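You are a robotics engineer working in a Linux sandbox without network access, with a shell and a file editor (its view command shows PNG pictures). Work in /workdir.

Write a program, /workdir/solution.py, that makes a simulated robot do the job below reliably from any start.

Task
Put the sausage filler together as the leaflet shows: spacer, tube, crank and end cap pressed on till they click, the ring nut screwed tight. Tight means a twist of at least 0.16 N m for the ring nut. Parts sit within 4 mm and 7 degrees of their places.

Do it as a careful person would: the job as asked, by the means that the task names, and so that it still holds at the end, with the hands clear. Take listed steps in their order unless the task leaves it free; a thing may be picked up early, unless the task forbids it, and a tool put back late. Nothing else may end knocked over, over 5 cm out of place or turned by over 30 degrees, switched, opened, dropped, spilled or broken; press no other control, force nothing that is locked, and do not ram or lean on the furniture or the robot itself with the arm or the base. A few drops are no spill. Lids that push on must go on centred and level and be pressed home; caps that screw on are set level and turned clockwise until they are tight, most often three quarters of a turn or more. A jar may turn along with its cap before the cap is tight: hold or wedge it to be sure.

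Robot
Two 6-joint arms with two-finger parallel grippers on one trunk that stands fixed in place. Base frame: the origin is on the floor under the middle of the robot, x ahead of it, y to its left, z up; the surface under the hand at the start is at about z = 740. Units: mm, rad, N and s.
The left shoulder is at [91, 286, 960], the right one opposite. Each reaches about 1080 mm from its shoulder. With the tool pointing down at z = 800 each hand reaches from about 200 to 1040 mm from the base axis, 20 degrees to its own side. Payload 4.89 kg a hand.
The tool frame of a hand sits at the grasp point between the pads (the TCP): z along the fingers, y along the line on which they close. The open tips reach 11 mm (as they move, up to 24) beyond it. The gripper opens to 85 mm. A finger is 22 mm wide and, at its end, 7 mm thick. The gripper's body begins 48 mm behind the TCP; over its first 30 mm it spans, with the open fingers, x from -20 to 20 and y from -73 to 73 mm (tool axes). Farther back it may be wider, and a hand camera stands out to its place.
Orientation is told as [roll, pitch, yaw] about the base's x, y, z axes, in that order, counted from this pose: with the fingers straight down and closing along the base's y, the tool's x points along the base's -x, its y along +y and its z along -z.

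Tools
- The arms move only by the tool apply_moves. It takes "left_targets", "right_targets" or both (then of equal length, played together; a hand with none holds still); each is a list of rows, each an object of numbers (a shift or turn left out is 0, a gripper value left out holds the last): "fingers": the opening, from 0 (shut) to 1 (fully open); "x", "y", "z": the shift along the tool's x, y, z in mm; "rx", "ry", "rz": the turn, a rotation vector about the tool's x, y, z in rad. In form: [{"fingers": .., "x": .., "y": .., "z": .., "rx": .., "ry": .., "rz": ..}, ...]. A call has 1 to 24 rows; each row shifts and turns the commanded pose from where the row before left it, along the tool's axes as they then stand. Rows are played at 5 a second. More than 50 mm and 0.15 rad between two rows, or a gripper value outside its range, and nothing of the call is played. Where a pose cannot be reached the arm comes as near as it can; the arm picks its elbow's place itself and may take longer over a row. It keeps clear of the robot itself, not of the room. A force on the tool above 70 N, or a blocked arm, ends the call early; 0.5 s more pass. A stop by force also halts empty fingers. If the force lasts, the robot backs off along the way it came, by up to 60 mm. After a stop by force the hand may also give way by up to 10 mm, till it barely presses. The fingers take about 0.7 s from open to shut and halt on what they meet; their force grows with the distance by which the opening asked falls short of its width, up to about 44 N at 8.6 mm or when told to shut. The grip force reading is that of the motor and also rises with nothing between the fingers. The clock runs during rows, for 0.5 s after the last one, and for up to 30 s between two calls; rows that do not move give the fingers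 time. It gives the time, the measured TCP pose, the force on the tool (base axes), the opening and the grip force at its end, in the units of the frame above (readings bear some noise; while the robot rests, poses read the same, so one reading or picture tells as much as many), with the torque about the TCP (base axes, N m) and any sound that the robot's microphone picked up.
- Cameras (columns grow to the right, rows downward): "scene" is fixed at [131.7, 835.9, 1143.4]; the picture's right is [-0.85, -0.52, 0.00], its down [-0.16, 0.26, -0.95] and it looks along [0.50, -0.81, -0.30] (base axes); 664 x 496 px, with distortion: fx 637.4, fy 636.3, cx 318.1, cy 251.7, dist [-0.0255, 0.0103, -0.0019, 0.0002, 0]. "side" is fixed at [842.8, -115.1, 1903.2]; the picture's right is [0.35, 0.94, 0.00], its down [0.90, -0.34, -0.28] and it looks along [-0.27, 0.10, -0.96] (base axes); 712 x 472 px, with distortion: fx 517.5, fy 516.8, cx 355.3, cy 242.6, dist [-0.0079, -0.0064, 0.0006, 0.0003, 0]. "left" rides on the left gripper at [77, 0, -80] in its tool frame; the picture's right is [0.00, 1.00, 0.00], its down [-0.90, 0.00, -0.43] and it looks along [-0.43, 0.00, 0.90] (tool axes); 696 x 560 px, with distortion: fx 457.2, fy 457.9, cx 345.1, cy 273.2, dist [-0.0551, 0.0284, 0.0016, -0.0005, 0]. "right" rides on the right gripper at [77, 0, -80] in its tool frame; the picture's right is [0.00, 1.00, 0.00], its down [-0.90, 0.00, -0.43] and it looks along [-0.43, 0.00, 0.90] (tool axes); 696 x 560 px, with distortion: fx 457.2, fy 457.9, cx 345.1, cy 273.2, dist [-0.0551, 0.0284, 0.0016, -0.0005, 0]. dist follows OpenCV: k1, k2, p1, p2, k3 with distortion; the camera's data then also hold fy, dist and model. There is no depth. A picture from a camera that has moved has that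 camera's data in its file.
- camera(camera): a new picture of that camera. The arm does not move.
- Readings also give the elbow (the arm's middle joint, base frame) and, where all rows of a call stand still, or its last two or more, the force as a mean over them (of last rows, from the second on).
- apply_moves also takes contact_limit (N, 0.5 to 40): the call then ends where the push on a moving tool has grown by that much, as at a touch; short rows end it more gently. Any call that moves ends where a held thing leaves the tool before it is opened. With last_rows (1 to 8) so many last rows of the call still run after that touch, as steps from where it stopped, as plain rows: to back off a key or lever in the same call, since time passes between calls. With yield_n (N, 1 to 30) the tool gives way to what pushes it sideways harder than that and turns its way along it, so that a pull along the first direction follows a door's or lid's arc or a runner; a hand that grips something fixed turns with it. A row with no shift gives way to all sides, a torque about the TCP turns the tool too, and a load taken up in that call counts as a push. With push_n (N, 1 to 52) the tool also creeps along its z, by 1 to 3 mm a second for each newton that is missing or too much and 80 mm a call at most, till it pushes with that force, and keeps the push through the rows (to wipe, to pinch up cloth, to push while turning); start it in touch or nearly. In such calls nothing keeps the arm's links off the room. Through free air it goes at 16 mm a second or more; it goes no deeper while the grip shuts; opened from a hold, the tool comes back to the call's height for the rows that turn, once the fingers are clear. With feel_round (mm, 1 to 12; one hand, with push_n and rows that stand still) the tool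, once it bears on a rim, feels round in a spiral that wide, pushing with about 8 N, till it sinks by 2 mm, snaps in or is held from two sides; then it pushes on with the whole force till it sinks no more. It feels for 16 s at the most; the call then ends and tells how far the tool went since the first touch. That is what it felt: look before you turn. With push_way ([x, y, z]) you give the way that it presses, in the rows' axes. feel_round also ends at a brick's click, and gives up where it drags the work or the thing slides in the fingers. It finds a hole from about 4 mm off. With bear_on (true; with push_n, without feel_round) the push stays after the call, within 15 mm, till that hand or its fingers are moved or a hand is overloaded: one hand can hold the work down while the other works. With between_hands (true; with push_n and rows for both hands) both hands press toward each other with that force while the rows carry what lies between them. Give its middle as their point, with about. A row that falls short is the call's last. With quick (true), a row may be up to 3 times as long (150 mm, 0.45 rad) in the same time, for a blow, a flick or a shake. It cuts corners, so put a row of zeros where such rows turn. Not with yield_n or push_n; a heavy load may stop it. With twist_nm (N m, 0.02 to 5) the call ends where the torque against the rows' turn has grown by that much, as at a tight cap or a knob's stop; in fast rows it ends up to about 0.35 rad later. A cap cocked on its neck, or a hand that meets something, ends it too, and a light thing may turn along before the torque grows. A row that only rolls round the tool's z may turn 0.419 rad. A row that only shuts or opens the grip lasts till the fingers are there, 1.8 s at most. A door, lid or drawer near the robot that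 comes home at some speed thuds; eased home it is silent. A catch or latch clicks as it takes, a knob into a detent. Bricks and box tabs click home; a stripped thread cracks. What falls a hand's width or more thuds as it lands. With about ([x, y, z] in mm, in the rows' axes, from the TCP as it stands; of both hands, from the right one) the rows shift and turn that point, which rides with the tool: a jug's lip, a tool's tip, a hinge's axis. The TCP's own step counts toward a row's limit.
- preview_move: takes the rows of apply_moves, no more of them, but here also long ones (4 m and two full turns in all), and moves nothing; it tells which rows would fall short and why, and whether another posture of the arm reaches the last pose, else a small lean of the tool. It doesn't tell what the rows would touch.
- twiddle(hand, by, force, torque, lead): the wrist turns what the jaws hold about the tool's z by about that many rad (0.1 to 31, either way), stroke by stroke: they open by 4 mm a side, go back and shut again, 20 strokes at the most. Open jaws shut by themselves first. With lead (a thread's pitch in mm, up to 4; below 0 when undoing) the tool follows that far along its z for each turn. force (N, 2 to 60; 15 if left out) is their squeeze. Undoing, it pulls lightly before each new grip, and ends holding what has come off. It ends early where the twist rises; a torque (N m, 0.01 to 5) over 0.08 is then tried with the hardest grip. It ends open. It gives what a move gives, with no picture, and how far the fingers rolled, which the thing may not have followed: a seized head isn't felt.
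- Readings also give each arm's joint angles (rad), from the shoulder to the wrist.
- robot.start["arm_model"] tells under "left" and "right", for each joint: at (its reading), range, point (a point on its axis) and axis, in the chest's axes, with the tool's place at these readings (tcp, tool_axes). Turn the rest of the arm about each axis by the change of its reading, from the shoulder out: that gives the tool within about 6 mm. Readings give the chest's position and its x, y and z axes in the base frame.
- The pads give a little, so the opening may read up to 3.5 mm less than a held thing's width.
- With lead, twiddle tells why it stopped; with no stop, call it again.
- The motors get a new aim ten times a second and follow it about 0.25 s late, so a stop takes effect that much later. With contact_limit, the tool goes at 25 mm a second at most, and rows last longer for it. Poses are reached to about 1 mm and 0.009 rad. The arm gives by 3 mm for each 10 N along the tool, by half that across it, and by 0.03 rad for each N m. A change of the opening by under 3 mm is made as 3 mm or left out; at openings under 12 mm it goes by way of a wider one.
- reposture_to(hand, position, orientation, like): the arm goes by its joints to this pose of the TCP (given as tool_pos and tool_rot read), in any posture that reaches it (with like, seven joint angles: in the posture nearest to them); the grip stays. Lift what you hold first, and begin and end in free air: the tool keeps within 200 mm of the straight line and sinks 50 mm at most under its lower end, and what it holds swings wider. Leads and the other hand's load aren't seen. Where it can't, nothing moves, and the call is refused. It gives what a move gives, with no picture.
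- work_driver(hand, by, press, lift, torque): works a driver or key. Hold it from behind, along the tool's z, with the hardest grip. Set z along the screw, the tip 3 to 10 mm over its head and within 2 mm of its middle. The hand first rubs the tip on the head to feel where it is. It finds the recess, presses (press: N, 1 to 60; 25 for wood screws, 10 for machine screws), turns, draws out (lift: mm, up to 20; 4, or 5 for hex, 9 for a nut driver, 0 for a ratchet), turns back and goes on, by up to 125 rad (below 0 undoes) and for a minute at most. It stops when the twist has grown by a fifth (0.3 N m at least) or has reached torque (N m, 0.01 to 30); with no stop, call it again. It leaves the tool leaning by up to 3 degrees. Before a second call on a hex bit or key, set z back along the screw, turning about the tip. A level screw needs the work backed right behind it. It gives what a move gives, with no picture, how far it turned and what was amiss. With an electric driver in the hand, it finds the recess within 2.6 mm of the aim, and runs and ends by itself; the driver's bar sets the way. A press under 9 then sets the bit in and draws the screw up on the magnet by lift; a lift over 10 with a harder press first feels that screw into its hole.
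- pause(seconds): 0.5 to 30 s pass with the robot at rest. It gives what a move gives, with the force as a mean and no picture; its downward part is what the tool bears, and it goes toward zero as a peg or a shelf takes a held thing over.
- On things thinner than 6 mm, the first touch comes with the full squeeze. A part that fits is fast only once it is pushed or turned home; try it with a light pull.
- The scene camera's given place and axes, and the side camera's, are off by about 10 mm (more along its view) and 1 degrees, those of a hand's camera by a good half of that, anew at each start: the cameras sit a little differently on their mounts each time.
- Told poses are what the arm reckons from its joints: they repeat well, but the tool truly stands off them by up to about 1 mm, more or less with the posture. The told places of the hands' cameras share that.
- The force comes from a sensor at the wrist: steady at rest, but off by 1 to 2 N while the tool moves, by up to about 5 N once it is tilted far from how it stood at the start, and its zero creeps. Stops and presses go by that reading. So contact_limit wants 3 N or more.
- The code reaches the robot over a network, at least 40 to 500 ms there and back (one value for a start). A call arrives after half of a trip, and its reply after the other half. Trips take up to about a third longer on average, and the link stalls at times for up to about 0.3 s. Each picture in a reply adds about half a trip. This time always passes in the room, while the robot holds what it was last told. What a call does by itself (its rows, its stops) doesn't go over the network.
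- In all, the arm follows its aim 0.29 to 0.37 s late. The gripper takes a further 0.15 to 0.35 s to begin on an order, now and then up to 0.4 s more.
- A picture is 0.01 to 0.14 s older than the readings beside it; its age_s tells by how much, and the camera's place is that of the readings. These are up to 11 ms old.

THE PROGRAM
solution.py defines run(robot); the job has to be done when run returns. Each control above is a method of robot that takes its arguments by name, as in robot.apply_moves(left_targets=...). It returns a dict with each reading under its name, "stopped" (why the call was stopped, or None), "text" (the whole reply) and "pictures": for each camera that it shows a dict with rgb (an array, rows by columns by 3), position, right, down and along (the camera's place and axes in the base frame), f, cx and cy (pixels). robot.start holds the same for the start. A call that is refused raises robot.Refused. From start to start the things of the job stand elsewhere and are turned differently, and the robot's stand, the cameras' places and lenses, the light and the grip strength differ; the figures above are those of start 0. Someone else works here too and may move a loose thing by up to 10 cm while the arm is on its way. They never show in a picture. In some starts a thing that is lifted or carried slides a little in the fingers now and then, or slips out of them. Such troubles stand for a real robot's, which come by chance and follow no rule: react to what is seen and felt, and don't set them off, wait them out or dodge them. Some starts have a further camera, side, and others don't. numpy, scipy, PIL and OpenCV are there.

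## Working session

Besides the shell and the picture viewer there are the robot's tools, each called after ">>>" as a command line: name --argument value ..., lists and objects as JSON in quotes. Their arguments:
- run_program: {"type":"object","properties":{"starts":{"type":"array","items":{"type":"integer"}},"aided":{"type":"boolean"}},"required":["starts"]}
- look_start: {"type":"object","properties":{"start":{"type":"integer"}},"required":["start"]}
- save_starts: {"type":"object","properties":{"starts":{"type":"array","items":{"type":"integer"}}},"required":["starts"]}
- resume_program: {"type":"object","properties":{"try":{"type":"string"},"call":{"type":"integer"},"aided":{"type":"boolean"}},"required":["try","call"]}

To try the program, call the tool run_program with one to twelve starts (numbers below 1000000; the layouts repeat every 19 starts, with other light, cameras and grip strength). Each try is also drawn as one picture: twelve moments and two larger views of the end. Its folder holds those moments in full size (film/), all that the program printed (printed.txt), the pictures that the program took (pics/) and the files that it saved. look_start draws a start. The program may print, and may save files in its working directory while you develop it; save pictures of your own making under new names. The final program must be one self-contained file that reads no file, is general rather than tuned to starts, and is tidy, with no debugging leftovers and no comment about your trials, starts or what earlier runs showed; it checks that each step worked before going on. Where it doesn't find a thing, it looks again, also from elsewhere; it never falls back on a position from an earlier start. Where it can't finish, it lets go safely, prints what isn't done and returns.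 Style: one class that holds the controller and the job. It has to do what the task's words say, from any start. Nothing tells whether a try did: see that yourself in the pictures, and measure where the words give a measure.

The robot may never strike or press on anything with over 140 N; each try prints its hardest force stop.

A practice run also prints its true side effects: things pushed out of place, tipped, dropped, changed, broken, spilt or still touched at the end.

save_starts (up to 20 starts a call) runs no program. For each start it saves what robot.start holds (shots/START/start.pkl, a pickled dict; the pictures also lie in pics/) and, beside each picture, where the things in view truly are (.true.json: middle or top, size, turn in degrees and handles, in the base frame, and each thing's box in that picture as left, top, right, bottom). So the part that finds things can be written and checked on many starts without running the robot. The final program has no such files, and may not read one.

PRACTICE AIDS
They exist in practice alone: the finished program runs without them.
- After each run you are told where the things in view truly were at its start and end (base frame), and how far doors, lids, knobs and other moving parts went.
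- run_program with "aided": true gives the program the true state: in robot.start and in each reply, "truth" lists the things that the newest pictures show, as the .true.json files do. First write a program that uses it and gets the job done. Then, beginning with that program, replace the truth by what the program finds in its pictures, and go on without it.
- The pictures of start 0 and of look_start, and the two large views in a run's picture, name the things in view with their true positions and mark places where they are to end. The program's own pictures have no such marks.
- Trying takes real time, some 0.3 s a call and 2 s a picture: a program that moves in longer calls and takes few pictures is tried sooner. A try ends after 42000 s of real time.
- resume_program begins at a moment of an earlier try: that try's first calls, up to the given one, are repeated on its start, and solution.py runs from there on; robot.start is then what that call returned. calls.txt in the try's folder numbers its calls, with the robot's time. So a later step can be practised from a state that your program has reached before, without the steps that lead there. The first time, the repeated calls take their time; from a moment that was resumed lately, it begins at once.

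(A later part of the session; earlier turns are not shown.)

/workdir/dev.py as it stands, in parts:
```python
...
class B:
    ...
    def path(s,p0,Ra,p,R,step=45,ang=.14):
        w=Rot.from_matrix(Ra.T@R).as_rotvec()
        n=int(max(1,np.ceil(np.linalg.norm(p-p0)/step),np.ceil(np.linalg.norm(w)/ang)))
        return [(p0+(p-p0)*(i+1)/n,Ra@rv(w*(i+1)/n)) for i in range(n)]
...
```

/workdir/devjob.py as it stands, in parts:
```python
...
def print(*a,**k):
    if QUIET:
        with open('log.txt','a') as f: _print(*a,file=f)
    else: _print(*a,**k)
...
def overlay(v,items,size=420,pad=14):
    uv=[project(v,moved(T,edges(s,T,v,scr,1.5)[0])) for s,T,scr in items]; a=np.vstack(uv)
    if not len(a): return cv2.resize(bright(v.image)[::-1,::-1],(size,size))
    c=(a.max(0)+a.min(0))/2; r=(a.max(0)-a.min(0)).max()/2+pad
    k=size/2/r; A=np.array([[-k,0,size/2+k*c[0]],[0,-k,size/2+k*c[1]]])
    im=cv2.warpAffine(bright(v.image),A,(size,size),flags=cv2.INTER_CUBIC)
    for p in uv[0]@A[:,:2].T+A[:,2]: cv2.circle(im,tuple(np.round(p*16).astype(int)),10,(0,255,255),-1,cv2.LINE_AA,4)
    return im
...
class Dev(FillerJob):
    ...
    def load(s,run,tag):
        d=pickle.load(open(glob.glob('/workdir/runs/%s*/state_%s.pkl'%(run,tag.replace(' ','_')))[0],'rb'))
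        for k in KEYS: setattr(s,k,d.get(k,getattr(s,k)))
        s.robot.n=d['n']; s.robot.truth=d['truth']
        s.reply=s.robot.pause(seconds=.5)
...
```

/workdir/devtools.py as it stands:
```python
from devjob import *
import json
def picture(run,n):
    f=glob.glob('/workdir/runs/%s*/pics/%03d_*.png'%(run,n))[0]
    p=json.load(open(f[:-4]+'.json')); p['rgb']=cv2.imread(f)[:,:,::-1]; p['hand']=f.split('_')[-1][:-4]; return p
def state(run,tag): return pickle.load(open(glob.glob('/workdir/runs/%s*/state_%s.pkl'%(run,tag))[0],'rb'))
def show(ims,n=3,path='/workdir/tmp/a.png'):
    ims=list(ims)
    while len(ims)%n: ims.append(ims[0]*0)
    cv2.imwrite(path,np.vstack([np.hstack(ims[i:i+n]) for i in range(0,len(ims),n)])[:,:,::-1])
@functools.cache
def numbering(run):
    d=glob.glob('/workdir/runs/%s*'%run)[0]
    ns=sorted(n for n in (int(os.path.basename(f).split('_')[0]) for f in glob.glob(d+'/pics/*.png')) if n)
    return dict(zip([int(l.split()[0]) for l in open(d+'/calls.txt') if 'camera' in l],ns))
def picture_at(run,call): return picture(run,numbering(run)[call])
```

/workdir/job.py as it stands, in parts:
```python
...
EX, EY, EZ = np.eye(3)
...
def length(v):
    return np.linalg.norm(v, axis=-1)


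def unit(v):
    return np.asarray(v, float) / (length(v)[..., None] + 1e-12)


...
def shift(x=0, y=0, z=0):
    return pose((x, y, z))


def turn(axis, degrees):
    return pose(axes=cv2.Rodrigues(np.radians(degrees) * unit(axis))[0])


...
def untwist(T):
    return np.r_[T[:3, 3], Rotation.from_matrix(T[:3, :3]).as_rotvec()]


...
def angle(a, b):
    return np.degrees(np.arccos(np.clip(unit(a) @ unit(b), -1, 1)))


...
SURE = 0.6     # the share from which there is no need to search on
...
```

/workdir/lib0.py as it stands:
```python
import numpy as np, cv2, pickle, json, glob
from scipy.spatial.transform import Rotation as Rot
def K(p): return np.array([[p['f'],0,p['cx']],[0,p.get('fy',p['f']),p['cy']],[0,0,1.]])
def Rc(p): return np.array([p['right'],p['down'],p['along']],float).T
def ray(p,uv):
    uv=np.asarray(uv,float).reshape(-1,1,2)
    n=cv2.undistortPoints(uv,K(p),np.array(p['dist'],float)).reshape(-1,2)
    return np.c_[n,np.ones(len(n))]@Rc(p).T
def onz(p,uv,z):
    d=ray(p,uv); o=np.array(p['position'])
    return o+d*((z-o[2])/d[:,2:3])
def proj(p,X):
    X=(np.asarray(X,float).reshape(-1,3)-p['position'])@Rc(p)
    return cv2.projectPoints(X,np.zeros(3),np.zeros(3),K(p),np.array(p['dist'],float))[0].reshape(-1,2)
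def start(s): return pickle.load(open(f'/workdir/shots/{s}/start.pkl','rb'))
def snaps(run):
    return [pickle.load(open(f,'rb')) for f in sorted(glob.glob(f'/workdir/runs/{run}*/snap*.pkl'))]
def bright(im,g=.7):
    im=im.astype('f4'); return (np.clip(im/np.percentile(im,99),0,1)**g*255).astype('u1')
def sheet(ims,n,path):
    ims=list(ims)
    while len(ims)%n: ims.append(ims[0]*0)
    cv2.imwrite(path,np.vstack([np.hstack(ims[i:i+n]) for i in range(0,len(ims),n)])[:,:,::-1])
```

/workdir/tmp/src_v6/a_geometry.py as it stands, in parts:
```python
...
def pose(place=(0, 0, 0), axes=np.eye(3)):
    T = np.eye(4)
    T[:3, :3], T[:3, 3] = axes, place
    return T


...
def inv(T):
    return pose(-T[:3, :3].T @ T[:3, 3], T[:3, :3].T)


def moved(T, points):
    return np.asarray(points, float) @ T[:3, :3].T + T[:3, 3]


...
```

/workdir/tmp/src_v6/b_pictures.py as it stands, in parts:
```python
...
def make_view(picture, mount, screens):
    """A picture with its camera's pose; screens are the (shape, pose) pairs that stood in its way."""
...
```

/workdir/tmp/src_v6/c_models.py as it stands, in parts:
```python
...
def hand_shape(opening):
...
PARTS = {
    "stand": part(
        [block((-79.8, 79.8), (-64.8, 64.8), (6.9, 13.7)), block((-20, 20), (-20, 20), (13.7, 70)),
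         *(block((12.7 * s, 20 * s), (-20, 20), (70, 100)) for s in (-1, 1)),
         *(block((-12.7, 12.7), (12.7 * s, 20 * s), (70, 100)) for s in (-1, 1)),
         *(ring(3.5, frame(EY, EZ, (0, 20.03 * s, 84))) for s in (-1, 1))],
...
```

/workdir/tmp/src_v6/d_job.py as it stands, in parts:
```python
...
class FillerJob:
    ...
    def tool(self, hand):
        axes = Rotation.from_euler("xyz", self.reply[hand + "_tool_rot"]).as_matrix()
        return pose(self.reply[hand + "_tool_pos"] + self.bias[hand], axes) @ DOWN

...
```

View /workdir/tmp/a.png

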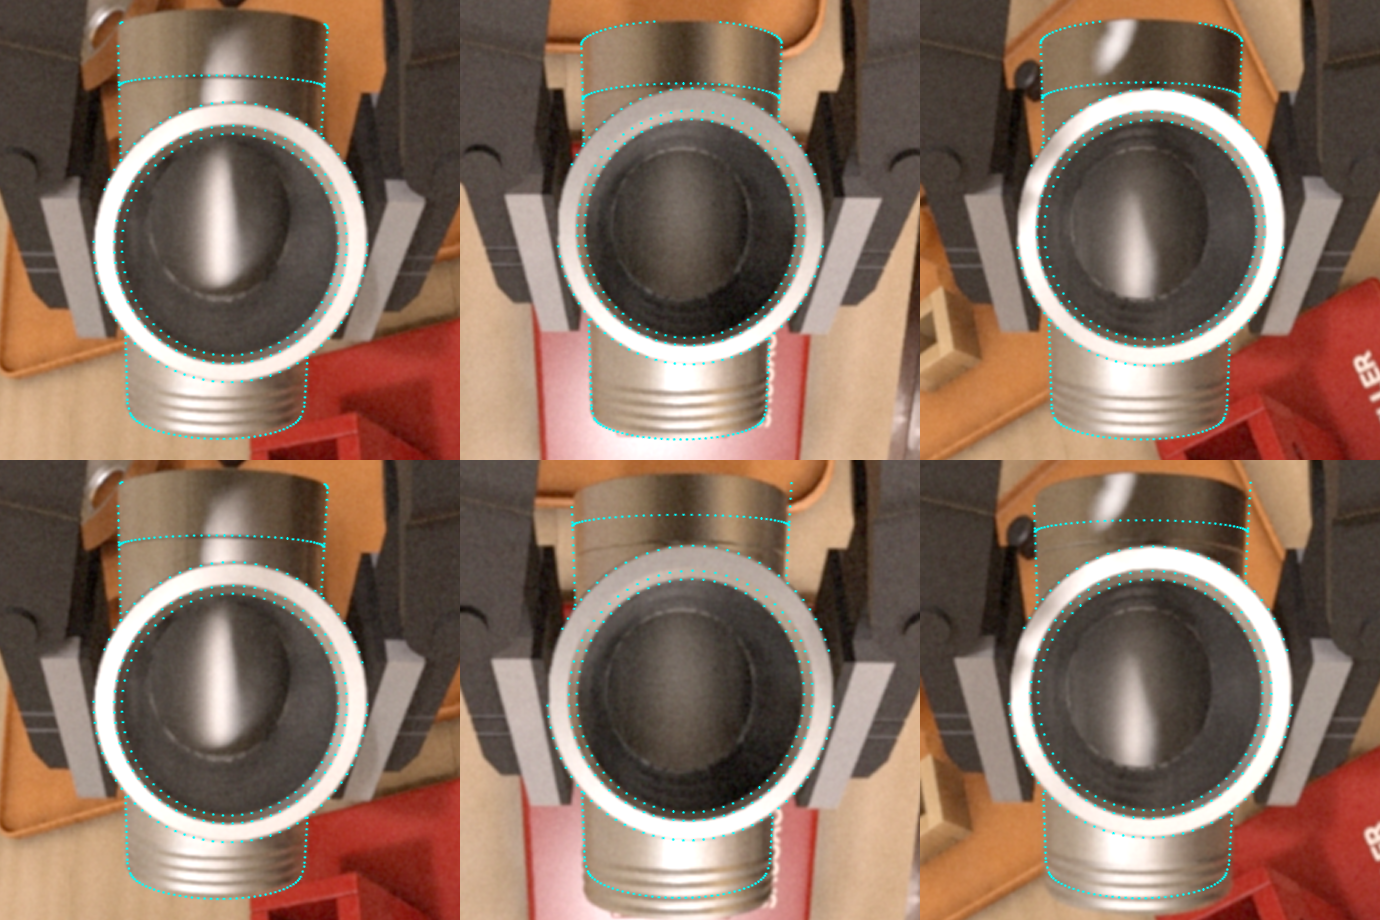

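```bash
cd /workdir && for d in runs/0[5-7]*; do if [ -f $d/log.txt ]; then echo -n "$(basename $d):$(grep -c OFFER $d/log.txt) "; fi; done; echo; grep -n -A12 "OFFER barrel" runs/072_start121/log.txt | cut -c1-170 | head -30; cat src/a_geometry.py | sed -n 1,110p
```

```text
050_start70:0 051_start70:0 052_start70:3 053_start63:11 053_start64:11 053_start66:6 053_start75:11 053_start76:11 053_start82:14 054_start82:1 056_start85:5 058_start66:11 058_start77:11 058_start78:11 058_start79:11 058_start80:11 058_start81:11 058_start84:14 058_start86:5 059_start84:11 059_start86:11 059_start87:11 059_start88:11 059_start89:11 059_start90:11 059_start91:13 059_start92:11 060_start100:11 060_start93:11 060_start94:11 060_start95:11 060_start96:11 060_start97:11 060_start98:11 060_start99:8 061_start99:1 065_start1000:11 065_start1008:11 065_start1018:11 065_start102:11 065_start103:11 065_start1032:11 065_start1042:11 065_start99:6 066_start104:2 066_start105:0 066_start106:8 066_start107:11 066_start108:11 066_start109:11 066_start110:0 066_start99:11 067_start104:11 067_start105:13 067_start106:8 067_start110:11 067_start111:11 067_start112:11 067_start113:11 067_start114:11 068_start106:6 072_start116:11 072_start119:12 072_start121:11 072_start123:11 
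241:#96 t204 OFFER barrel
242-  fit175 barrel share 0.70 d [-0.75  1.02 -0.06] [0.62 0.02 0.23] mid [697.53 -62.73 938.69] swell -0.001 0.2s
243-  fit176 barrel share 0.73 d [-0.85  0.62 -0.15] [ 1.19 -0.14  0.08] mid [696.83 -62.64 938.68] swell -0.001 0.1s
244-  fit177 barrel share 0.75 d [-0.79  0.81 -0.06] [-0.44  0.8  -0.87] mid [698.63 -62.72 938.66] swell -0.001 0.1s
245-  fit178 barrel share 0.84 d [-0.95  0.27 -0.34] [-0.24  0.29  0.13] mid [697.28 -62.71 938.72] swell -0.001 0.1s
246-  fit179 barrel share 0.76 d [-1.11  0.02 -0.29] [-0.68  0.54  0.39] mid [697.24 -62.54 938.58] swell -0.001 0.1s
247-  fit180 barrel share 0.73 d [-1.24 -0.25 -0.47] [-0.36  0.56  0.08] mid [696.88 -62.58 938.61] swell -0.001 0.1s
248-  fit181 barrel share 0.73 d [-1.44 -0.55 -0.65] [ 0.11  0.4  -0.1 ] mid [696.26 -62.69 938.59] swell -0.001 0.1s
249-  fit182 filler share 0.77 d [-0.23 -0.38 -0.69] [-0.06 -0.05  0.07] mid [732.42  -0.92 789.22] swell 0.001 0.2s
250-#102 t215 SLIDE barrel
251-  #103 t219.9 r 19 {'contact_limit': 6} [729.9, -12.3, 925.5] F [-0.7, -1.6, -1.3] T [0.0, 0.03, 0.03] w 40.2 stopped in row 19 (right hand): CONTACT 
252-  gap 1.8
253-#103 t220 RELEASE right
"""Puts the sausage filler together, step by step as its leaflet shows.

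Every part has a small solid model. The hand cameras find the parts by matching the models' edges, and the same
models keep the hands clear of what lies about. Lengths are in mm, and angles in degrees unless they are the robot's.
"""
import collections
import contextlib
import functools
import itertools
from types import SimpleNamespace as Data

import cv2
import numpy as np
from scipy.optimize import least_squares
from scipy.spatial import cKDTree
from scipy.spatial.transform import Rotation

EX, EY, EZ = np.eye(3)
SAME = np.eye(4)
TABLE = 740


# ---------------------------------------------------------------- poses (4 x 4)

def length(v):
    return np.linalg.norm(v, axis=-1)


def unit(v):
    return np.asarray(v, float) / (length(v)[..., None] + 1e-12)


def pose(place=(0, 0, 0), axes=np.eye(3)):
    T = np.eye(4)
    T[:3, :3], T[:3, 3] = axes, place
    return T


def shift(x=0, y=0, z=0):
    return pose((x, y, z))


def turn(axis, degrees):
    return pose(axes=cv2.Rodrigues(np.radians(degrees) * unit(axis))[0])


def twist(v):
    """The pose for a shift and a rotation vector."""
    return pose(v[:3], cv2.Rodrigues(np.array(v[3:], float))[0])


def untwist(T):
    return np.r_[T[:3, 3], Rotation.from_matrix(T[:3, :3]).as_rotvec()]


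def inv(T):
    return pose(-T[:3, :3].T @ T[:3, 3], T[:3, :3].T)


def moved(T, points):
    return np.asarray(points, float) @ T[:3, :3].T + T[:3, 3]


def frame(z, y, place=(0, 0, 0)):
    """The pose with this z axis and with its y axis as near as can be to y."""
    z = unit(z)
    x = unit(np.cross(y, z))
    return pose(place, np.c_[x, np.cross(z, x), z])


def angle(a, b):
    return np.degrees(np.arccos(np.clip(unit(a) @ unit(b), -1, 1)))


def heading(v):
    return np.degrees(np.arctan2(v[1], v[0]))


def along_path(start, waypoints, stride=45.0, swing=0.14):
    """The poses on straight lines from start through the waypoints, at most a stride and a swing (rad) apart."""
    poses = []
    for end in waypoints:
        step = untwist(inv(start) @ end)
        count = int(max(length(step[:3]) / stride, length(step[3:]) / swing)) + 1
        poses += [start @ twist(step * (i + 1) / count) for i in range(count)]
        start = end
    return poses


# ---------------------------------------------------------------- solids

def changed(data, **news):
    return Data(**{**vars(data), **news})


def lathe(section, at=SAME, soft=()):
    """A turned solid round the z of `at`; the soft corners of its (r, z) section show no edge."""
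    a = np.array(section, float)
    b = np.roll(a, -1, 0)
    normals = unit((b - a)[:, ::-1] * (1, -1))
    normals *= np.sign(np.sum(a[:, 0] * b[:, 1] - a[:, 1] * b[:, 0]))
    return Data(kind="lathe", a=a, b=b, normals=normals, at=at, back=inv(at), soft=soft)


def block(x, y, z, at=SAME):
    lo, hi = np.sort(np.array([x, y, z], float)).T
    return Data(kind="block", lo=lo, hi=hi, at=at, back=inv(at))


def ring(radius, at):
```

```bash
cd /workdir && cat > tmp/held_data.py <<'EOF'
from devtools import *
import devjob, re
fit=devjob._fit
out=[]
for d in sorted(glob.glob('runs/059*')+glob.glob('runs/060*')+glob.glob('runs/065*')+glob.glob('runs/067*')+glob.glob('runs/072*')):
    run=os.path.basename(d)
    if not os.path.exists(d+'/state_set_stand.pkl'): continue
    st=pickle.load(open(d+'/state_set_stand.pkl','rb'))
    L=open(d+'/log.txt').read().split('\n'); num=numbering(run+'/')  if False else None
    ns=sorted(n for n in (int(os.path.basename(f).split('_')[0]) for f in glob.glob(d+'/pics/*.png')) if n)
    num=dict(zip([int(l.split()[0]) for l in open(d+'/calls.txt') if 'camera' in l],ns))
    cur=None
    for l in L:
        m=re.match(r'#(\d+) t\d+ (OFFER|SLIDE) (.*)',l)
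        if not m: continue
        if m[2]=='OFFER': cur=(int(m[1]),m[3]); continue
        if cur is None: continue
        calls=[c for c in num if cur[0]<c<=int(m[1])]; name=cur[1]; cur=None
        if not calls: continue
        part=PARTS[name]; hand=part.hand
        f=glob.glob(d+'/pics/%03d_*.png'%num[calls[-1]])[0]
        p=json.load(open(f[:-4]+'.json')); p['rgb']=cv2.imread(f)[:,:,::-1]
        v=make_view(p,st['mounts'][hand],[]); tool=v.told@inv(st['cameras'][hand])
        best=None; seen=set()
        for i,g in enumerate(part.grips):
            key=np.round(g.tool if part.period else g.unturned if name!='hopper' else np.r_[g.tool[2],g.tool[:3,1]@g.tool[:3,3]],1).tobytes()
            if key in seen: continue
            seen.add(key)
            if name=='barrel' and abs(g.tool[1,1])<0.8: continue
            v.screens=[(hand_shape(g.width),tool)]
            T0=tool@inv(g.tool); pivot=pose(moved(T0,g.point),tool[:3,:3])
            r=fit(part,T0,[v],pivot,(1,.7,1,1.5,3,1.5))
            if best is None or r.share>best[0]: best=(r.share,i,inv(tool)@r.pose)
        out.append(dict(run=run,file=f,name=name,mount=st['mounts'][hand],camera=st['cameras'][hand],share=best[0],grip=best[1],pose=best[2]))
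    print(run,' '.join('%s%d:%.2f'%(o['name'][:3],o['grip'],o['share']) for o in out if o['run']==run),flush=True)
pickle.dump(out,open('tmp/held.pkl','wb'))
EOF
time ./py tmp/held_data.py 2>&1 | cut -c1-200
```

```text
Traceback (most recent call last):
  File "/workdir/tmp/held_data.py", line 23, in <module>
    v=make_view(p,st['mounts'][hand],[]); tool=v.told@inv(st['cameras'][hand])
                                                          ~~^^^^^^^^^^^
KeyError: 'cameras'
real	0m0.546s
user	0m0.659s
sys	0m0.044s
```

```bash
cd /workdir && sed -i "s/    st=pickle.load(open(d+'\/state_set_stand.pkl','rb'))/&; st.setdefault('cameras',dict.fromkeys(SIDES,CAMERA))/" tmp/held_data.py && time ./py tmp/held_data.py 2>&1 | cut -c1-200
```

```text
059_start84 bar24:0.76 loc0:0.77 aug0:0.73 spa0:0.79 tub36:0.83 rin0:0.78 thr0:0.73 cra4:0.68 end0:0.60 hop2:0.81 pus0:0.74
059_start86 bar41:0.68 loc0:0.79 aug0:0.73 spa0:0.80 tub0:0.87 rin0:0.76 thr0:0.71 cra4:0.46 end0:0.66 hop0:0.79 pus12:0.73
059_start87 bar36:0.84 loc0:0.77 aug0:0.70 spa0:0.81 tub0:0.82 rin0:0.76 thr0:0.68 cra2:0.75 end0:0.62 hop0:0.83 pus0:0.77
059_start88 bar24:0.85 loc0:0.77 aug0:0.79 spa0:0.82 tub36:0.87 rin0:0.78 thr0:0.72 cra0:0.67 end0:0.64 hop1:0.83 pus0:0.74
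059_start89 bar24:0.75 loc0:0.72 aug0:0.74 spa0:0.81 tub0:0.81 rin0:0.80 thr0:0.69 cra0:0.43 end0:0.58 hop0:0.77 pus0:0.69
059_start90 bar24:0.84 loc0:0.75 aug0:0.76 spa0:0.85 tub0:0.86 rin0:0.77 thr0:0.72 cra0:0.51 end0:0.63 hop0:0.84 pus12:0.76
059_start91 bar24:0.78 loc0:0.75 aug0:0.74 spa0:0.80 tub0:0.79 rin0:0.74 thr0:0.69 cra0:0.38 end0:0.60 hop0:0.76 pus0:0.71
059_start92 bar24:0.79 loc0:0.69 aug0:0.73 spa0:0.82 tub0:0.80 rin0:0.71 thr0:0.67 cra0:0.60 end0:0.61 hop0:0.75 pus0:0.71
060_start100 bar24:0.83 loc0:0.74 aug0:0.83 spa0:0.83 tub0:0.40 rin0:0.76 thr0:0.74 cra1:0.67 end0:0.65 hop2:0.84 pus0:0.80
060_start93 bar47:0.84 loc0:0.76 aug0:0.72 spa0:0.81 tub0:0.80 rin0:0.63 thr0:0.70 cra4:0.66 end0:0.63 hop1:0.81 pus12:0.70
060_start94 bar47:0.78 loc0:0.81 aug0:0.81 spa0:0.83 tub0:0.83 rin0:0.71 thr0:0.72 cra0:0.61 end0:0.63 hop1:0.83 pus0:0.76
060_start95 bar24:0.83 loc0:0.71 aug0:0.77 spa0:0.81 tub0:0.77 rin0:0.75 thr0:0.73 cra3:0.53 end0:0.63 hop0:0.82 pus0:0.70
060_start96 bar24:0.83 loc0:0.74 aug0:0.70 spa0:0.81 tub36:0.82 rin0:0.76 thr0:0.72 cra3:0.53 end0:0.59 hop0:0.86 pus12:0.71
060_start97 bar36:0.84 loc0:0.80 aug0:0.75 spa0:0.81 tub0:0.81 rin0:0.70 thr0:0.70 cra4:0.66 end0:0.60 hop1:0.83 pus12:0.74
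060_start98 bar47:0.75 loc0:0.75 aug0:0.78 spa0:0.80 tub0:0.76 rin0:0.73 thr0:0.75 cra4:0.55 end0:0.68 hop1:0.85 pus0:0.78
060_start99 bar24:0.85 loc0:0.75 aug0:0.73 spa0:0.80 tub0:0.81 rin0:0.76 thr0:0.66 cra1:0.44
065_start1000 bar24:0.83 loc0:0.77 aug0:0.78 spa0:0.80 tub36:0.90 rin0:0.77 thr0:0.62 cra0:0.51 end0:0.59 hop1:0.79 pus0:0.72
065_start1008 bar24:0.85 loc0:0.73 aug0:0.76 spa0:0.86 tub36:0.81 rin0:0.76 thr0:0.71 cra3:0.60 end0:0.61 hop0:0.83 pus12:0.76
065_start1018 bar36:0.83 loc0:0.77 aug0:0.73 spa0:0.83 tub0:0.78 rin0:0.73 thr0:0.72 cra0:0.40 end0:0.65 hop0:0.80 pus0:0.69
065_start102 bar47:0.83 loc0:0.70 aug0:0.72 spa0:0.83 tub0:0.82 rin0:0.71 thr0:0.71 cra4:0.56 end0:0.67 hop1:0.82 pus24:0.70
065_start103 bar24:0.83 loc0:0.65 aug0:0.71 spa0:0.82 tub36:0.79 rin0:0.76 thr0:0.74 cra4:0.46 end0:0.65 hop2:0.82 pus0:0.73
065_start1032 bar41:0.85 loc0:0.81 aug0:0.74 spa0:0.85 tub0:0.84 rin0:0.75 thr0:0.67 cra4:0.44 end0:0.63 hop1:0.80 pus12:0.74
065_start1042 bar24:0.84 loc0:0.70 aug0:0.71 spa0:0.80 tub0:0.78 rin0:0.76 thr0:0.71 cra1:0.51 end0:0.64 hop0:0.84 pus0:0.75
065_start99 bar24:0.82 loc0:0.78 aug0:0.71 spa0:0.81 tub0:0.82 rin0:0.75
067_start104 bar24:0.80 loc0:0.71 aug0:0.74 spa0:0.84 tub0:0.82 rin0:0.74 thr0:0.69 cra0:0.42 end0:0.65 hop2:0.77 pus0:0.73
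067_start105 bar42:0.75 bar41:0.74 loc0:0.74 aug0:0.74 spa0:0.75 tub0:0.75 rin0:0.71 thr0:0.70 cra4:0.44 end0:0.63 hop0:0.81 pus12:0.66
067_start106 bar36:0.81 loc0:0.71 aug0:0.72 spa0:0.85 tub0:0.81 rin0:0.73
067_start110 bar24:0.80 loc0:0.73 aug0:0.76 spa0:0.82 tub0:0.82 rin0:0.77 thr0:0.56 cra0:0.39 end0:0.61 hop0:0.63 pus0:0.71
067_start111 bar24:0.79 loc0:0.72 aug0:0.72 spa0:0.83 tub0:0.82 rin0:0.72 thr0:0.71 cra0:0.50 end0:0.65 hop0:0.79 pus0:0.70
067_start112 bar41:0.81 loc0:0.81 aug0:0.76 spa0:0.80 tub0:0.81 rin0:0.69 thr0:0.66 cra0:0.38 end0:0.61 hop1:0.79 pus12:0.73
067_start113 bar41:0.43 loc0:0.77 aug0:0.77 spa0:0.79 tub0:0.83 rin0:0.52 thr0:0.71 cra0:0.57 end0:0.65 hop1:0.85 pus0:0.71
067_start114 bar24:0.84 loc0:0.73 aug0:0.75 spa0:0.81 tub0:0.82 rin0:0.64 thr0:0.66 cra3:0.57 end0:0.61 hop0:0.83 pus0:0.73
072_start116 bar36:0.81 loc0:0.70 aug0:0.75 spa0:0.81 tub0:0.81 rin0:0.74 thr0:0.74 cra4:0.66 end0:0.63 hop1:0.82 pus12:0.76
072_start119 bar24:0.84 loc0:0.67 aug0:0.76 spa0:0.81 tub0:0.78 tub0:0.52 rin0:0.74 thr0:0.72 cra0:0.56 end0:0.67 hop2:0.82 pus0:0.76
072_start121 bar41:0.84 loc0:0.75 aug0:0.81 spa0:0.83 tub0:0.82 rin0:0.78 thr0:0.68 cra3:0.60 end0:0.59 hop1:0.81 pus24:0.66
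072_start123 bar24:0.83 loc0:0.68 aug0:0.67 spa0:0.83 tub0:0.81 rin0:0.67 thr0:0.64 cra1:0.58 end0:0.63 hop2:0.81 pus0:0.75
real	2m38.220s
user	2m36.690s
sys	0m0.188s
```

```bash
cd /workdir; cat > tmp/held_test.py <<'EOF'
import sys,pickle,json,time
sys.path.insert(0,'/workdir')
import job
from job import *
np.set_printoptions(precision=2,suppress=True,linewidth=170)
D=pickle.load(open('tmp/held.pkl','rb'))
def view_of(o):
    p=json.load(open(o['file'][:-4]+'.json')); p['rgb']=cv2.imread(o['file'])[:,:,::-1]
    v=make_view(p,o['mount'],[]); tool=v.told@inv(o['camera']); g=PARTS[o['name']].grips[o['grip']]
    v.screens=[(hand_shape(g.width),tool)]
    return v,tool,g
def old(part,g,v,tool,P,home):
    pivot = pose(moved(tool @ P, g.point), tool[:3, :3])
    def near(T):
        return max((fit(part, T @ turn(EZ, roll), [v], pivot, (1, 0.7, 1, 1.5, 3, 1.5))
                    for roll in (range(-15, 16, 5) if part.period else (0,))), key=lambda result: result.share)
    found = near(tool @ P)
    downs = [(T @ inv(P))[2, :3] * (-1, 0, -1) for T in (home, tool @ P)]
    slips = [0 * EZ, *(far * unit(down) for far in (8, 16, 24) for down in downs)]
    for sag, slip in itertools.product((0, -12, 12, -24, 24), slips):
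        if found.share < SURE:
            guess = pivot @ turn(EY, sag) @ shift(*slip) @ inv(pivot) @ tool @ P
            slid = fit(part, guess, [v], pivot, (4, 0.7, 4, 2, 6, 2))
            found = near(slid.pose) if slid.share > found.share + 0.05 else found
    return found
def make(sags=(-3,3,-6,6,-9,9),gain=0.04,spread=(4, 0.7, 4, 2, 6, 2)):
  def new(part,g,v,tool,P,home):
    pivot = pose(moved(tool @ P, g.point), tool[:3, :3])
    def near(T):
        return max((fit(part, T @ turn(EZ, roll), [v], pivot, (1, 0.7, 1, 1.5, 3, 1.5))
                    for roll in (range(-15, 16, 5) if part.period else (0,))), key=lambda result: result.share)
    found = near(tool @ P)
    downs = [(T @ inv(P))[2, :3] * (-1, 0, -1) for T in (home, tool @ P)]
    slips = [0 * EZ, *(far * unit(down) for far in (8, 16, 24) for down in downs)]
    for sag, slip in itertools.product((0, -12, 12, -24, 24), slips):
        if found.share < SURE:
            guess = pivot @ turn(EY, sag) @ shift(*slip) @ inv(pivot) @ tool @ P
            slid = fit(part, guess, [v], pivot, (4, 0.7, 4, 2, 6, 2))
            found = near(slid.pose) if slid.share > found.share + 0.05 else found
    rough=found.pose
    for sag in sags:
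        slid = fit(part, pivot @ turn(EY, sag) @ inv(pivot) @ rough, [v], pivot, spread)
        found = near(slid.pose) if slid.share > found.share + gain else found
    return found
  return new
TIP={'barrel':(-4,0,-56),'ring nut':(0,0,0)}
def err(name,A,B):
    p=TIP.get(name,(0,0,0)); d=moved(inv(A)@B,p)-p
    return length(d[:2]), angle(A[:3,2],B[:3,2]), abs(d[2])
if __name__=='__main__':
    names=sys.argv[2:]; N=int(sys.argv[1]); rng=np.random.default_rng(1)
    V={'old':old,'new':make()}
    for name in names:
        part=PARTS[name]; S=[o for o in D if o['name']==name]; R={k:[] for k in V}; same=[]
        for o in S[:N]:
            v,tool,g=view_of(o); P0=inv(g.tool)
            a=old(part,g,v,tool,P0,tool@P0); b=V['new'](part,g,v,tool,P0,tool@P0)
            e=err(name,a.pose,b.pose)
            if e[0]>0.3: print('  differs',o['run'],'%.2f %.2f'%(a.share,b.share),np.array(e))
            ref=b
            if ref.share<0.55: continue
            for k in range(3):
                sag=rng.choice([-1,1])*rng.uniform(2,11); s=rng.normal(size=3)*(2,0,2)
                pv=pose(moved(ref.pose,g.point),tool[:3,:3])
                P=inv(tool)@pv@turn(EY,sag)@shift(*s)@inv(pv)@ref.pose
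                for key,f in V.items(): R[key].append(err(name,ref.pose,f(part,g,v,tool,P,tool@P).pose))
        for key in V:
            r=np.array(R[key]); print(name,key,len(r),'side>1.5: %d  >3: %d  tilt>2.5: %d  >5: %d  axial>2: %d'%((r[:,0]>1.5).sum(),(r[:,0]>3).sum(),(r[:,1]>2.5).sum(),(r[:,1]>5).sum(),(r[:,2]>2).sum()),flush=True)
EOF
(./py tmp/held_test.py 14 barrel "lock pin" auger spacer tube > tmp/h1.txt 2>&1 &) ; timeout 570 ./py tmp/held_test.py 14 "ring nut" "thrust collar" "end cap" hopper pusher > tmp/h2.txt 2>&1; cat tmp/h1.txt tmp/h2.txt
```

```text
  differs 059_start86 0.68 0.73 [10.34  5.75  0.08]
  differs 059_start89 0.75 0.81 [3.14 1.41 0.5 ]
barrel old 42 side>1.5: 36  >3: 33  tilt>2.5: 29  >5: 11  axial>2: 4
barrel new 42 side>1.5: 7  >3: 5  tilt>2.5: 4  >5: 0  axial>2: 0
lock pin old 42 side>1.5: 8  >3: 3  tilt>2.5: 2  >5: 1  axial>2: 2
lock pin new 42 side>1.5: 0  >3: 0  tilt>2.5: 0  >5: 0  axial>2: 0
  differs 060_start93 0.63 0.73 [2.52 4.73 1.81]
ring nut old 42 side>1.5: 12  >3: 0  tilt>2.5: 23  >5: 3  axial>2: 3
ring nut new 42 side>1.5: 8  >3: 0  tilt>2.5: 18  >5: 2  axial>2: 4
thrust collar old 42 side>1.5: 1  >3: 0  tilt>2.5: 26  >5: 10  axial>2: 3
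thrust collar new 42 side>1.5: 0  >3: 0  tilt>2.5: 6  >5: 1  axial>2: 0
  differs 060_start97 0.60 0.63 [0.43 1.48 0.19]
end cap old 42 side>1.5: 3  >3: 0  tilt>2.5: 17  >5: 5  axial>2: 3
end cap new 42 side>1.5: 2  >3: 0  tilt>2.5: 12  >5: 2  axial>2: 3
hopper old 42 side>1.5: 4  >3: 0  tilt>2.5: 3  >5: 0  axial>2: 2
hopper new 42 side>1.5: 0  >3: 0  tilt>2.5: 0  >5: 0  axial>2: 0
pusher old 42 side>1.5: 6  >3: 1  tilt>2.5: 3  >5: 0  axial>2: 7
pusher new 42 side>1.5: 2  >3: 0  tilt>2.5: 1  >5: 0  axial>2: 2
```

```bash
cd /workdir && sleep 120; cat tmp/h1.txt; cat > tmp/held_test2.py <<'EOF'
import sys; sys.path.insert(0,'/workdir/tmp')
from held_test import *
def scan(step=2,top=12,gain=0.03,spread=(4,0.7,4,1.5,1.5,1.5),rounds=1):
  def new(part,g,v,tool,P,home,first=None):
    pivot = pose(moved(tool @ P, g.point), tool[:3, :3])
    def near(T):
        return max((fit(part, T @ turn(EZ, roll), [v], pivot, (1, 0.7, 1, 1.5, 3, 1.5))
                    for roll in (range(-15, 16, 5) if part.period else (0,))), key=lambda result: result.share)
    found=first or old(part,g,v,tool,P,home)
    for _ in range(rounds):
        slid=max((fit(part, pivot @ turn(EY, sag) @ inv(pivot) @ found.pose, [v], pivot, spread) for sag in np.arange(-top,top+.1,step)),key=lambda r:r.share)
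        if slid.share > found.share + gain: found=max(slid,near(slid.pose),key=lambda r:r.share)
        else: break
    return found
  return new
if __name__=='__main__':
    names=sys.argv[3:]; A,B=map(int,sys.argv[1:3]); rng=np.random.default_rng(1)
    V={'s2g3':scan(),'s3g3':scan(3,12,spread=(4,.7,4,1.5,2,1.5)),'s2g2':scan(gain=0.015)}
    for name in names:
        part=PARTS[name]; S=[o for o in D if o['name']==name]; R={k:[] for k in ['old',*V]}
        for o in S[A:B]:
            v,tool,g=view_of(o); P0=inv(g.tool)
            a=old(part,g,v,tool,P0,tool@P0); bs={k:f(part,g,v,tool,P0,tool@P0,a) for k,f in V.items()}
            for k,b in bs.items():
                e=err(name,a.pose,b.pose)
                if e[0]>0.5 or e[1]>1.5: print('  differs',k,o['run'],'%.2f %.2f'%(a.share,b.share),np.array(e))
            ref=bs['s2g3']
            if ref.share<0.55: continue
            for k in range(2):
                sag=rng.choice([-1,1])*rng.uniform(2,11); s=rng.normal(size=3)*(2,0,2)
                pv=pose(moved(ref.pose,g.point),tool[:3,:3])
                P=inv(tool)@pv@turn(EY,sag)@shift(*s)@inv(pv)@ref.pose
                a=old(part,g,v,tool,P,tool@P); R['old'].append(err(name,ref.pose,a.pose))
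                for key,f in V.items(): R[key].append(err(name,ref.pose,f(part,g,v,tool,P,tool@P,a).pose))
        for key in R:
            r=np.array(R[key]); print(name,key,len(r),'side>1.5: %d  >3: %d  tilt>2.5: %d  >5: %d  axial>2: %d'%((r[:,0]>1.5).sum(),(r[:,0]>3).sum(),(r[:,1]>2.5).sum(),(r[:,1]>5).sum(),(r[:,2]>2).sum()),flush=True)
EOF
pgrep -f held_test.py; (./py tmp/held_test2.py 0 16 barrel  > tmp/h3.txt 2>&1 &) ; timeout 440 ./py tmp/held_test2.py 0 14 "ring nut" "end cap" > tmp/h4.txt 2>&1; cat tmp/h3.txt tmp/h4.txt
```

```text
  differs 059_start86 0.68 0.73 [10.34  5.75  0.08]
  differs 059_start89 0.75 0.81 [3.14 1.41 0.5 ]
barrel old 42 side>1.5: 36  >3: 33  tilt>2.5: 29  >5: 11  axial>2: 4
barrel new 42 side>1.5: 7  >3: 5  tilt>2.5: 4  >5: 0  axial>2: 0
lock pin old 42 side>1.5: 8  >3: 3  tilt>2.5: 2  >5: 1  axial>2: 2
lock pin new 42 side>1.5: 0  >3: 0  tilt>2.5: 0  >5: 0  axial>2: 0
auger old 42 side>1.5: 24  >3: 21  tilt>2.5: 8  >5: 0  axial>2: 0
auger new 42 side>1.5: 1  >3: 1  tilt>2.5: 0  >5: 0  axial>2: 0
spacer old 42 side>1.5: 1  >3: 0  tilt>2.5: 8  >5: 3  axial>2: 7
spacer new 42 side>1.5: 0  >3: 0  tilt>2.5: 0  >5: 0  axial>2: 3
tube old 42 side>1.5: 11  >3: 4  tilt>2.5: 5  >5: 3  axial>2: 1
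tube new 42 side>1.5: 2  >3: 2  tilt>2.5: 3  >5: 2  axial>2: 0
  differs s2g3 060_start93 0.63 0.74 [3.24 6.26 1.96]
  differs s3g3 060_start93 0.63 0.74 [2.93 5.6  1.93]
  differs s2g2 060_start93 0.63 0.74 [3.24 6.26 1.96]
  differs s2g3 060_start94 0.71 0.78 [2.66 5.14 2.84]
  differs s3g3 060_start94 0.71 0.78 [2.59 4.99 2.8 ]
  differs s2g2 060_start94 0.71 0.78 [2.66 5.14 2.84]
  differs s2g2 060_start97 0.70 0.72 [0.96 2.14 0.18]
ring nut old 28 side>1.5: 7  >3: 0  tilt>2.5: 10  >5: 4  axial>2: 0
ring nut s2g3 28 side>1.5: 5  >3: 1  tilt>2.5: 7  >5: 5  axial>2: 0
ring nut s3g3 28 side>1.5: 5  >3: 0  tilt>2.5: 6  >5: 3  axial>2: 0
ring nut s2g2 28 side>1.5: 6  >3: 3  tilt>2.5: 7  >5: 6  axial>2: 0
  differs s2g2 059_start91 0.60 0.62 [0.5  1.75 0.13]
  differs s2g2 060_start100 0.65 0.66 [0.54 1.89 0.14]
  differs s2g2 060_start96 0.59 0.61 [0.49 1.76 0.13]
  differs s2g3 060_start97 0.60 0.64 [0.48 1.69 0.11]
  differs s3g3 060_start97 0.60 0.64 [0.55 1.99 0.11]
  differs s2g2 060_start97 0.60 0.64 [0.48 1.69 0.11]
end cap old 28 side>1.5: 3  >3: 0  tilt>2.5: 12  >5: 4  axial>2: 1
end cap s2g3 28 side>1.5: 2  >3: 0  tilt>2.5: 10  >5: 4  axial>2: 0
end cap s3g3 28 side>1.5: 2  >3: 0  tilt>2.5: 9  >5: 2  axial>2: 0
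end cap s2g2 28 side>1.5: 0  >3: 0  tilt>2.5: 9  >5: 3  axial>2: 0
```

```bash
cd /workdir && cat > tmp/held_show.py <<'EOF'
import sys; sys.path.insert(0,'/workdir/tmp')
from held_test2 import *
from devjob import overlay, _fit
import job, held_test, held_test2
from devtools import show
name=sys.argv[1]; top=[];bot=[]
for run in sys.argv[2:]:
    o=next(o for o in D if o['name']==name and o['run']==run); part=PARTS[name]
    v,tool,g=view_of(o); P0=inv(g.tool)
    a=old(part,g,v,tool,P0,tool@P0); b=scan(3,12,spread=(4,.7,4,1.5,2,1.5))(part,g,v,tool,P0,tool@P0,a)
    pv=pose(moved(tool@P0,g.point),tool[:3,:3])
    for f in (a,b):
        d=untwist(inv(pv)@f.pose@inv(tool@P0)@pv); print(run,'%.2f'%f.share,d[:3],np.degrees(d[3:]))
    top.append(overlay(v,[(part,a.pose,[])],440)); bot.append(overlay(v,[(part,b.pose,[])],440))
show(top+bot,len(top))
EOF
./py tmp/held_show.py "ring nut" 060_start93 060_start94 067_start114; cat tmp/h3.txt
```

```text
060_start93 0.63 [1.41 0.16 2.05] [ 0.28 -5.82  0.3 ]
060_start93 0.74 [1.51 0.04 5.26] [ 0.48 -0.22  0.42]
060_start94 0.71 [0.18 0.2  1.45] [ 0.39 -3.28  0.4 ]
060_start94 0.78 [-0.43  0.18  4.99] [0.1  1.7  0.09]
067_start114 0.64 [2.38 0.09 1.36] [ 0.21 -4.99  0.23]
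067_start114 0.76 [2.84 0.35 3.21] [-0.22 -1.3  -0.14]
```

View /workdir/tmp/a.png

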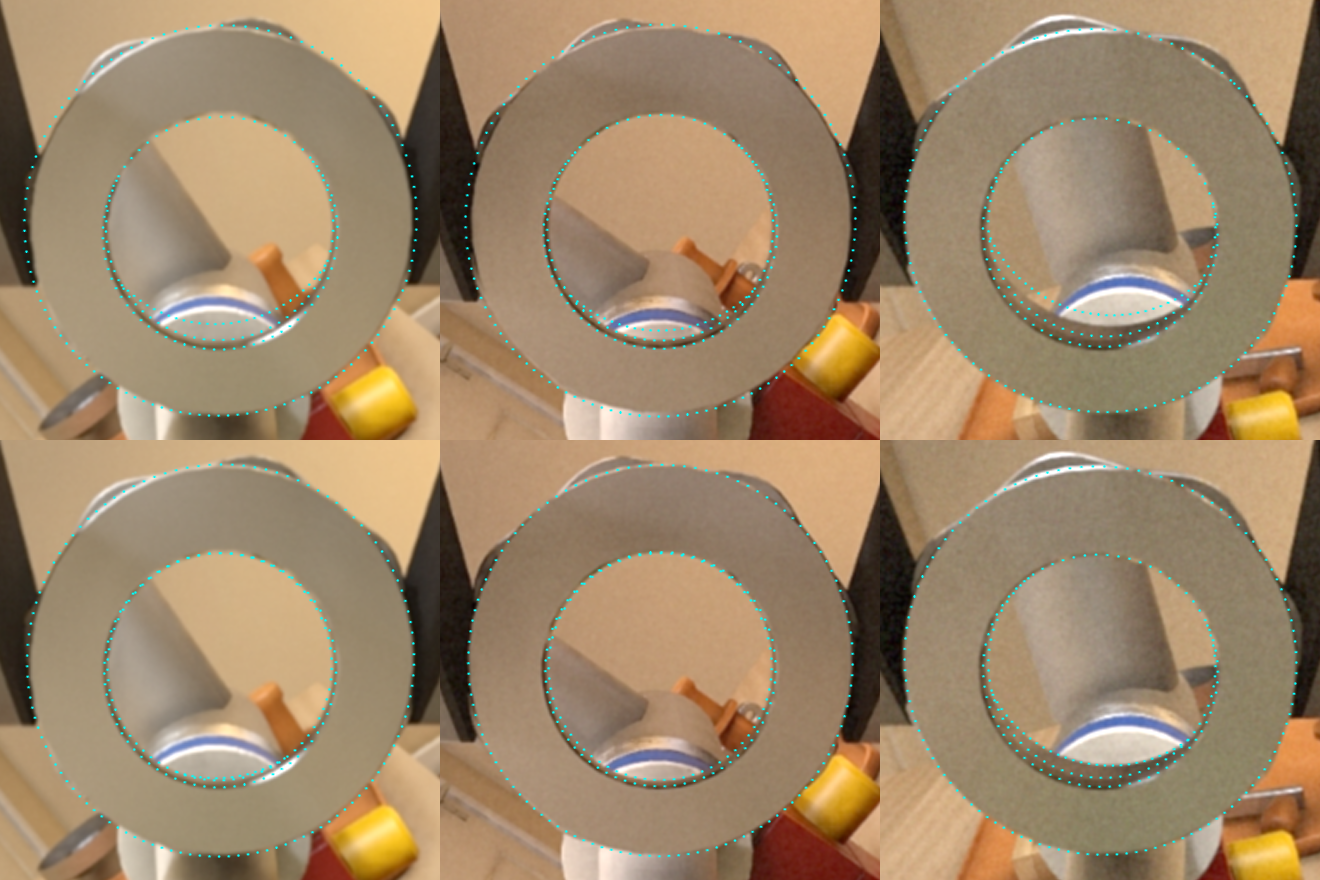

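```bash
cd /workdir && for i in $(seq 50); do pgrep -f held_test2 >/dev/null || break; sleep 10; done; cat tmp/h3.txt
```

```text
  differs s2g3 059_start84 0.76 0.79 [2.94 1.35 0.48]
  differs s3g3 059_start84 0.76 0.79 [2.96 1.36 0.48]
  differs s2g2 059_start84 0.76 0.79 [2.94 1.35 0.48]
  differs s2g3 059_start86 0.68 0.74 [13.53  7.23  0.54]
  differs s3g3 059_start86 0.68 0.75 [18.93  9.79  1.88]
  differs s2g2 059_start86 0.68 0.74 [13.53  7.23  0.54]
  differs s2g3 059_start89 0.75 0.81 [3.18 1.43 0.49]
  differs s3g3 059_start89 0.75 0.81 [3.2  1.44 0.49]
  differs s2g2 059_start89 0.75 0.81 [3.18 1.43 0.49]
barrel old 32 side>1.5: 26  >3: 25  tilt>2.5: 19  >5: 7  axial>2: 1
barrel s2g3 32 side>1.5: 6  >3: 6  tilt>2.5: 3  >5: 1  axial>2: 0
barrel s3g3 32 side>1.5: 6  >3: 6  tilt>2.5: 3  >5: 1  axial>2: 0
barrel s2g2 32 side>1.5: 6  >3: 4  tilt>2.5: 2  >5: 1  axial>2: 0
```

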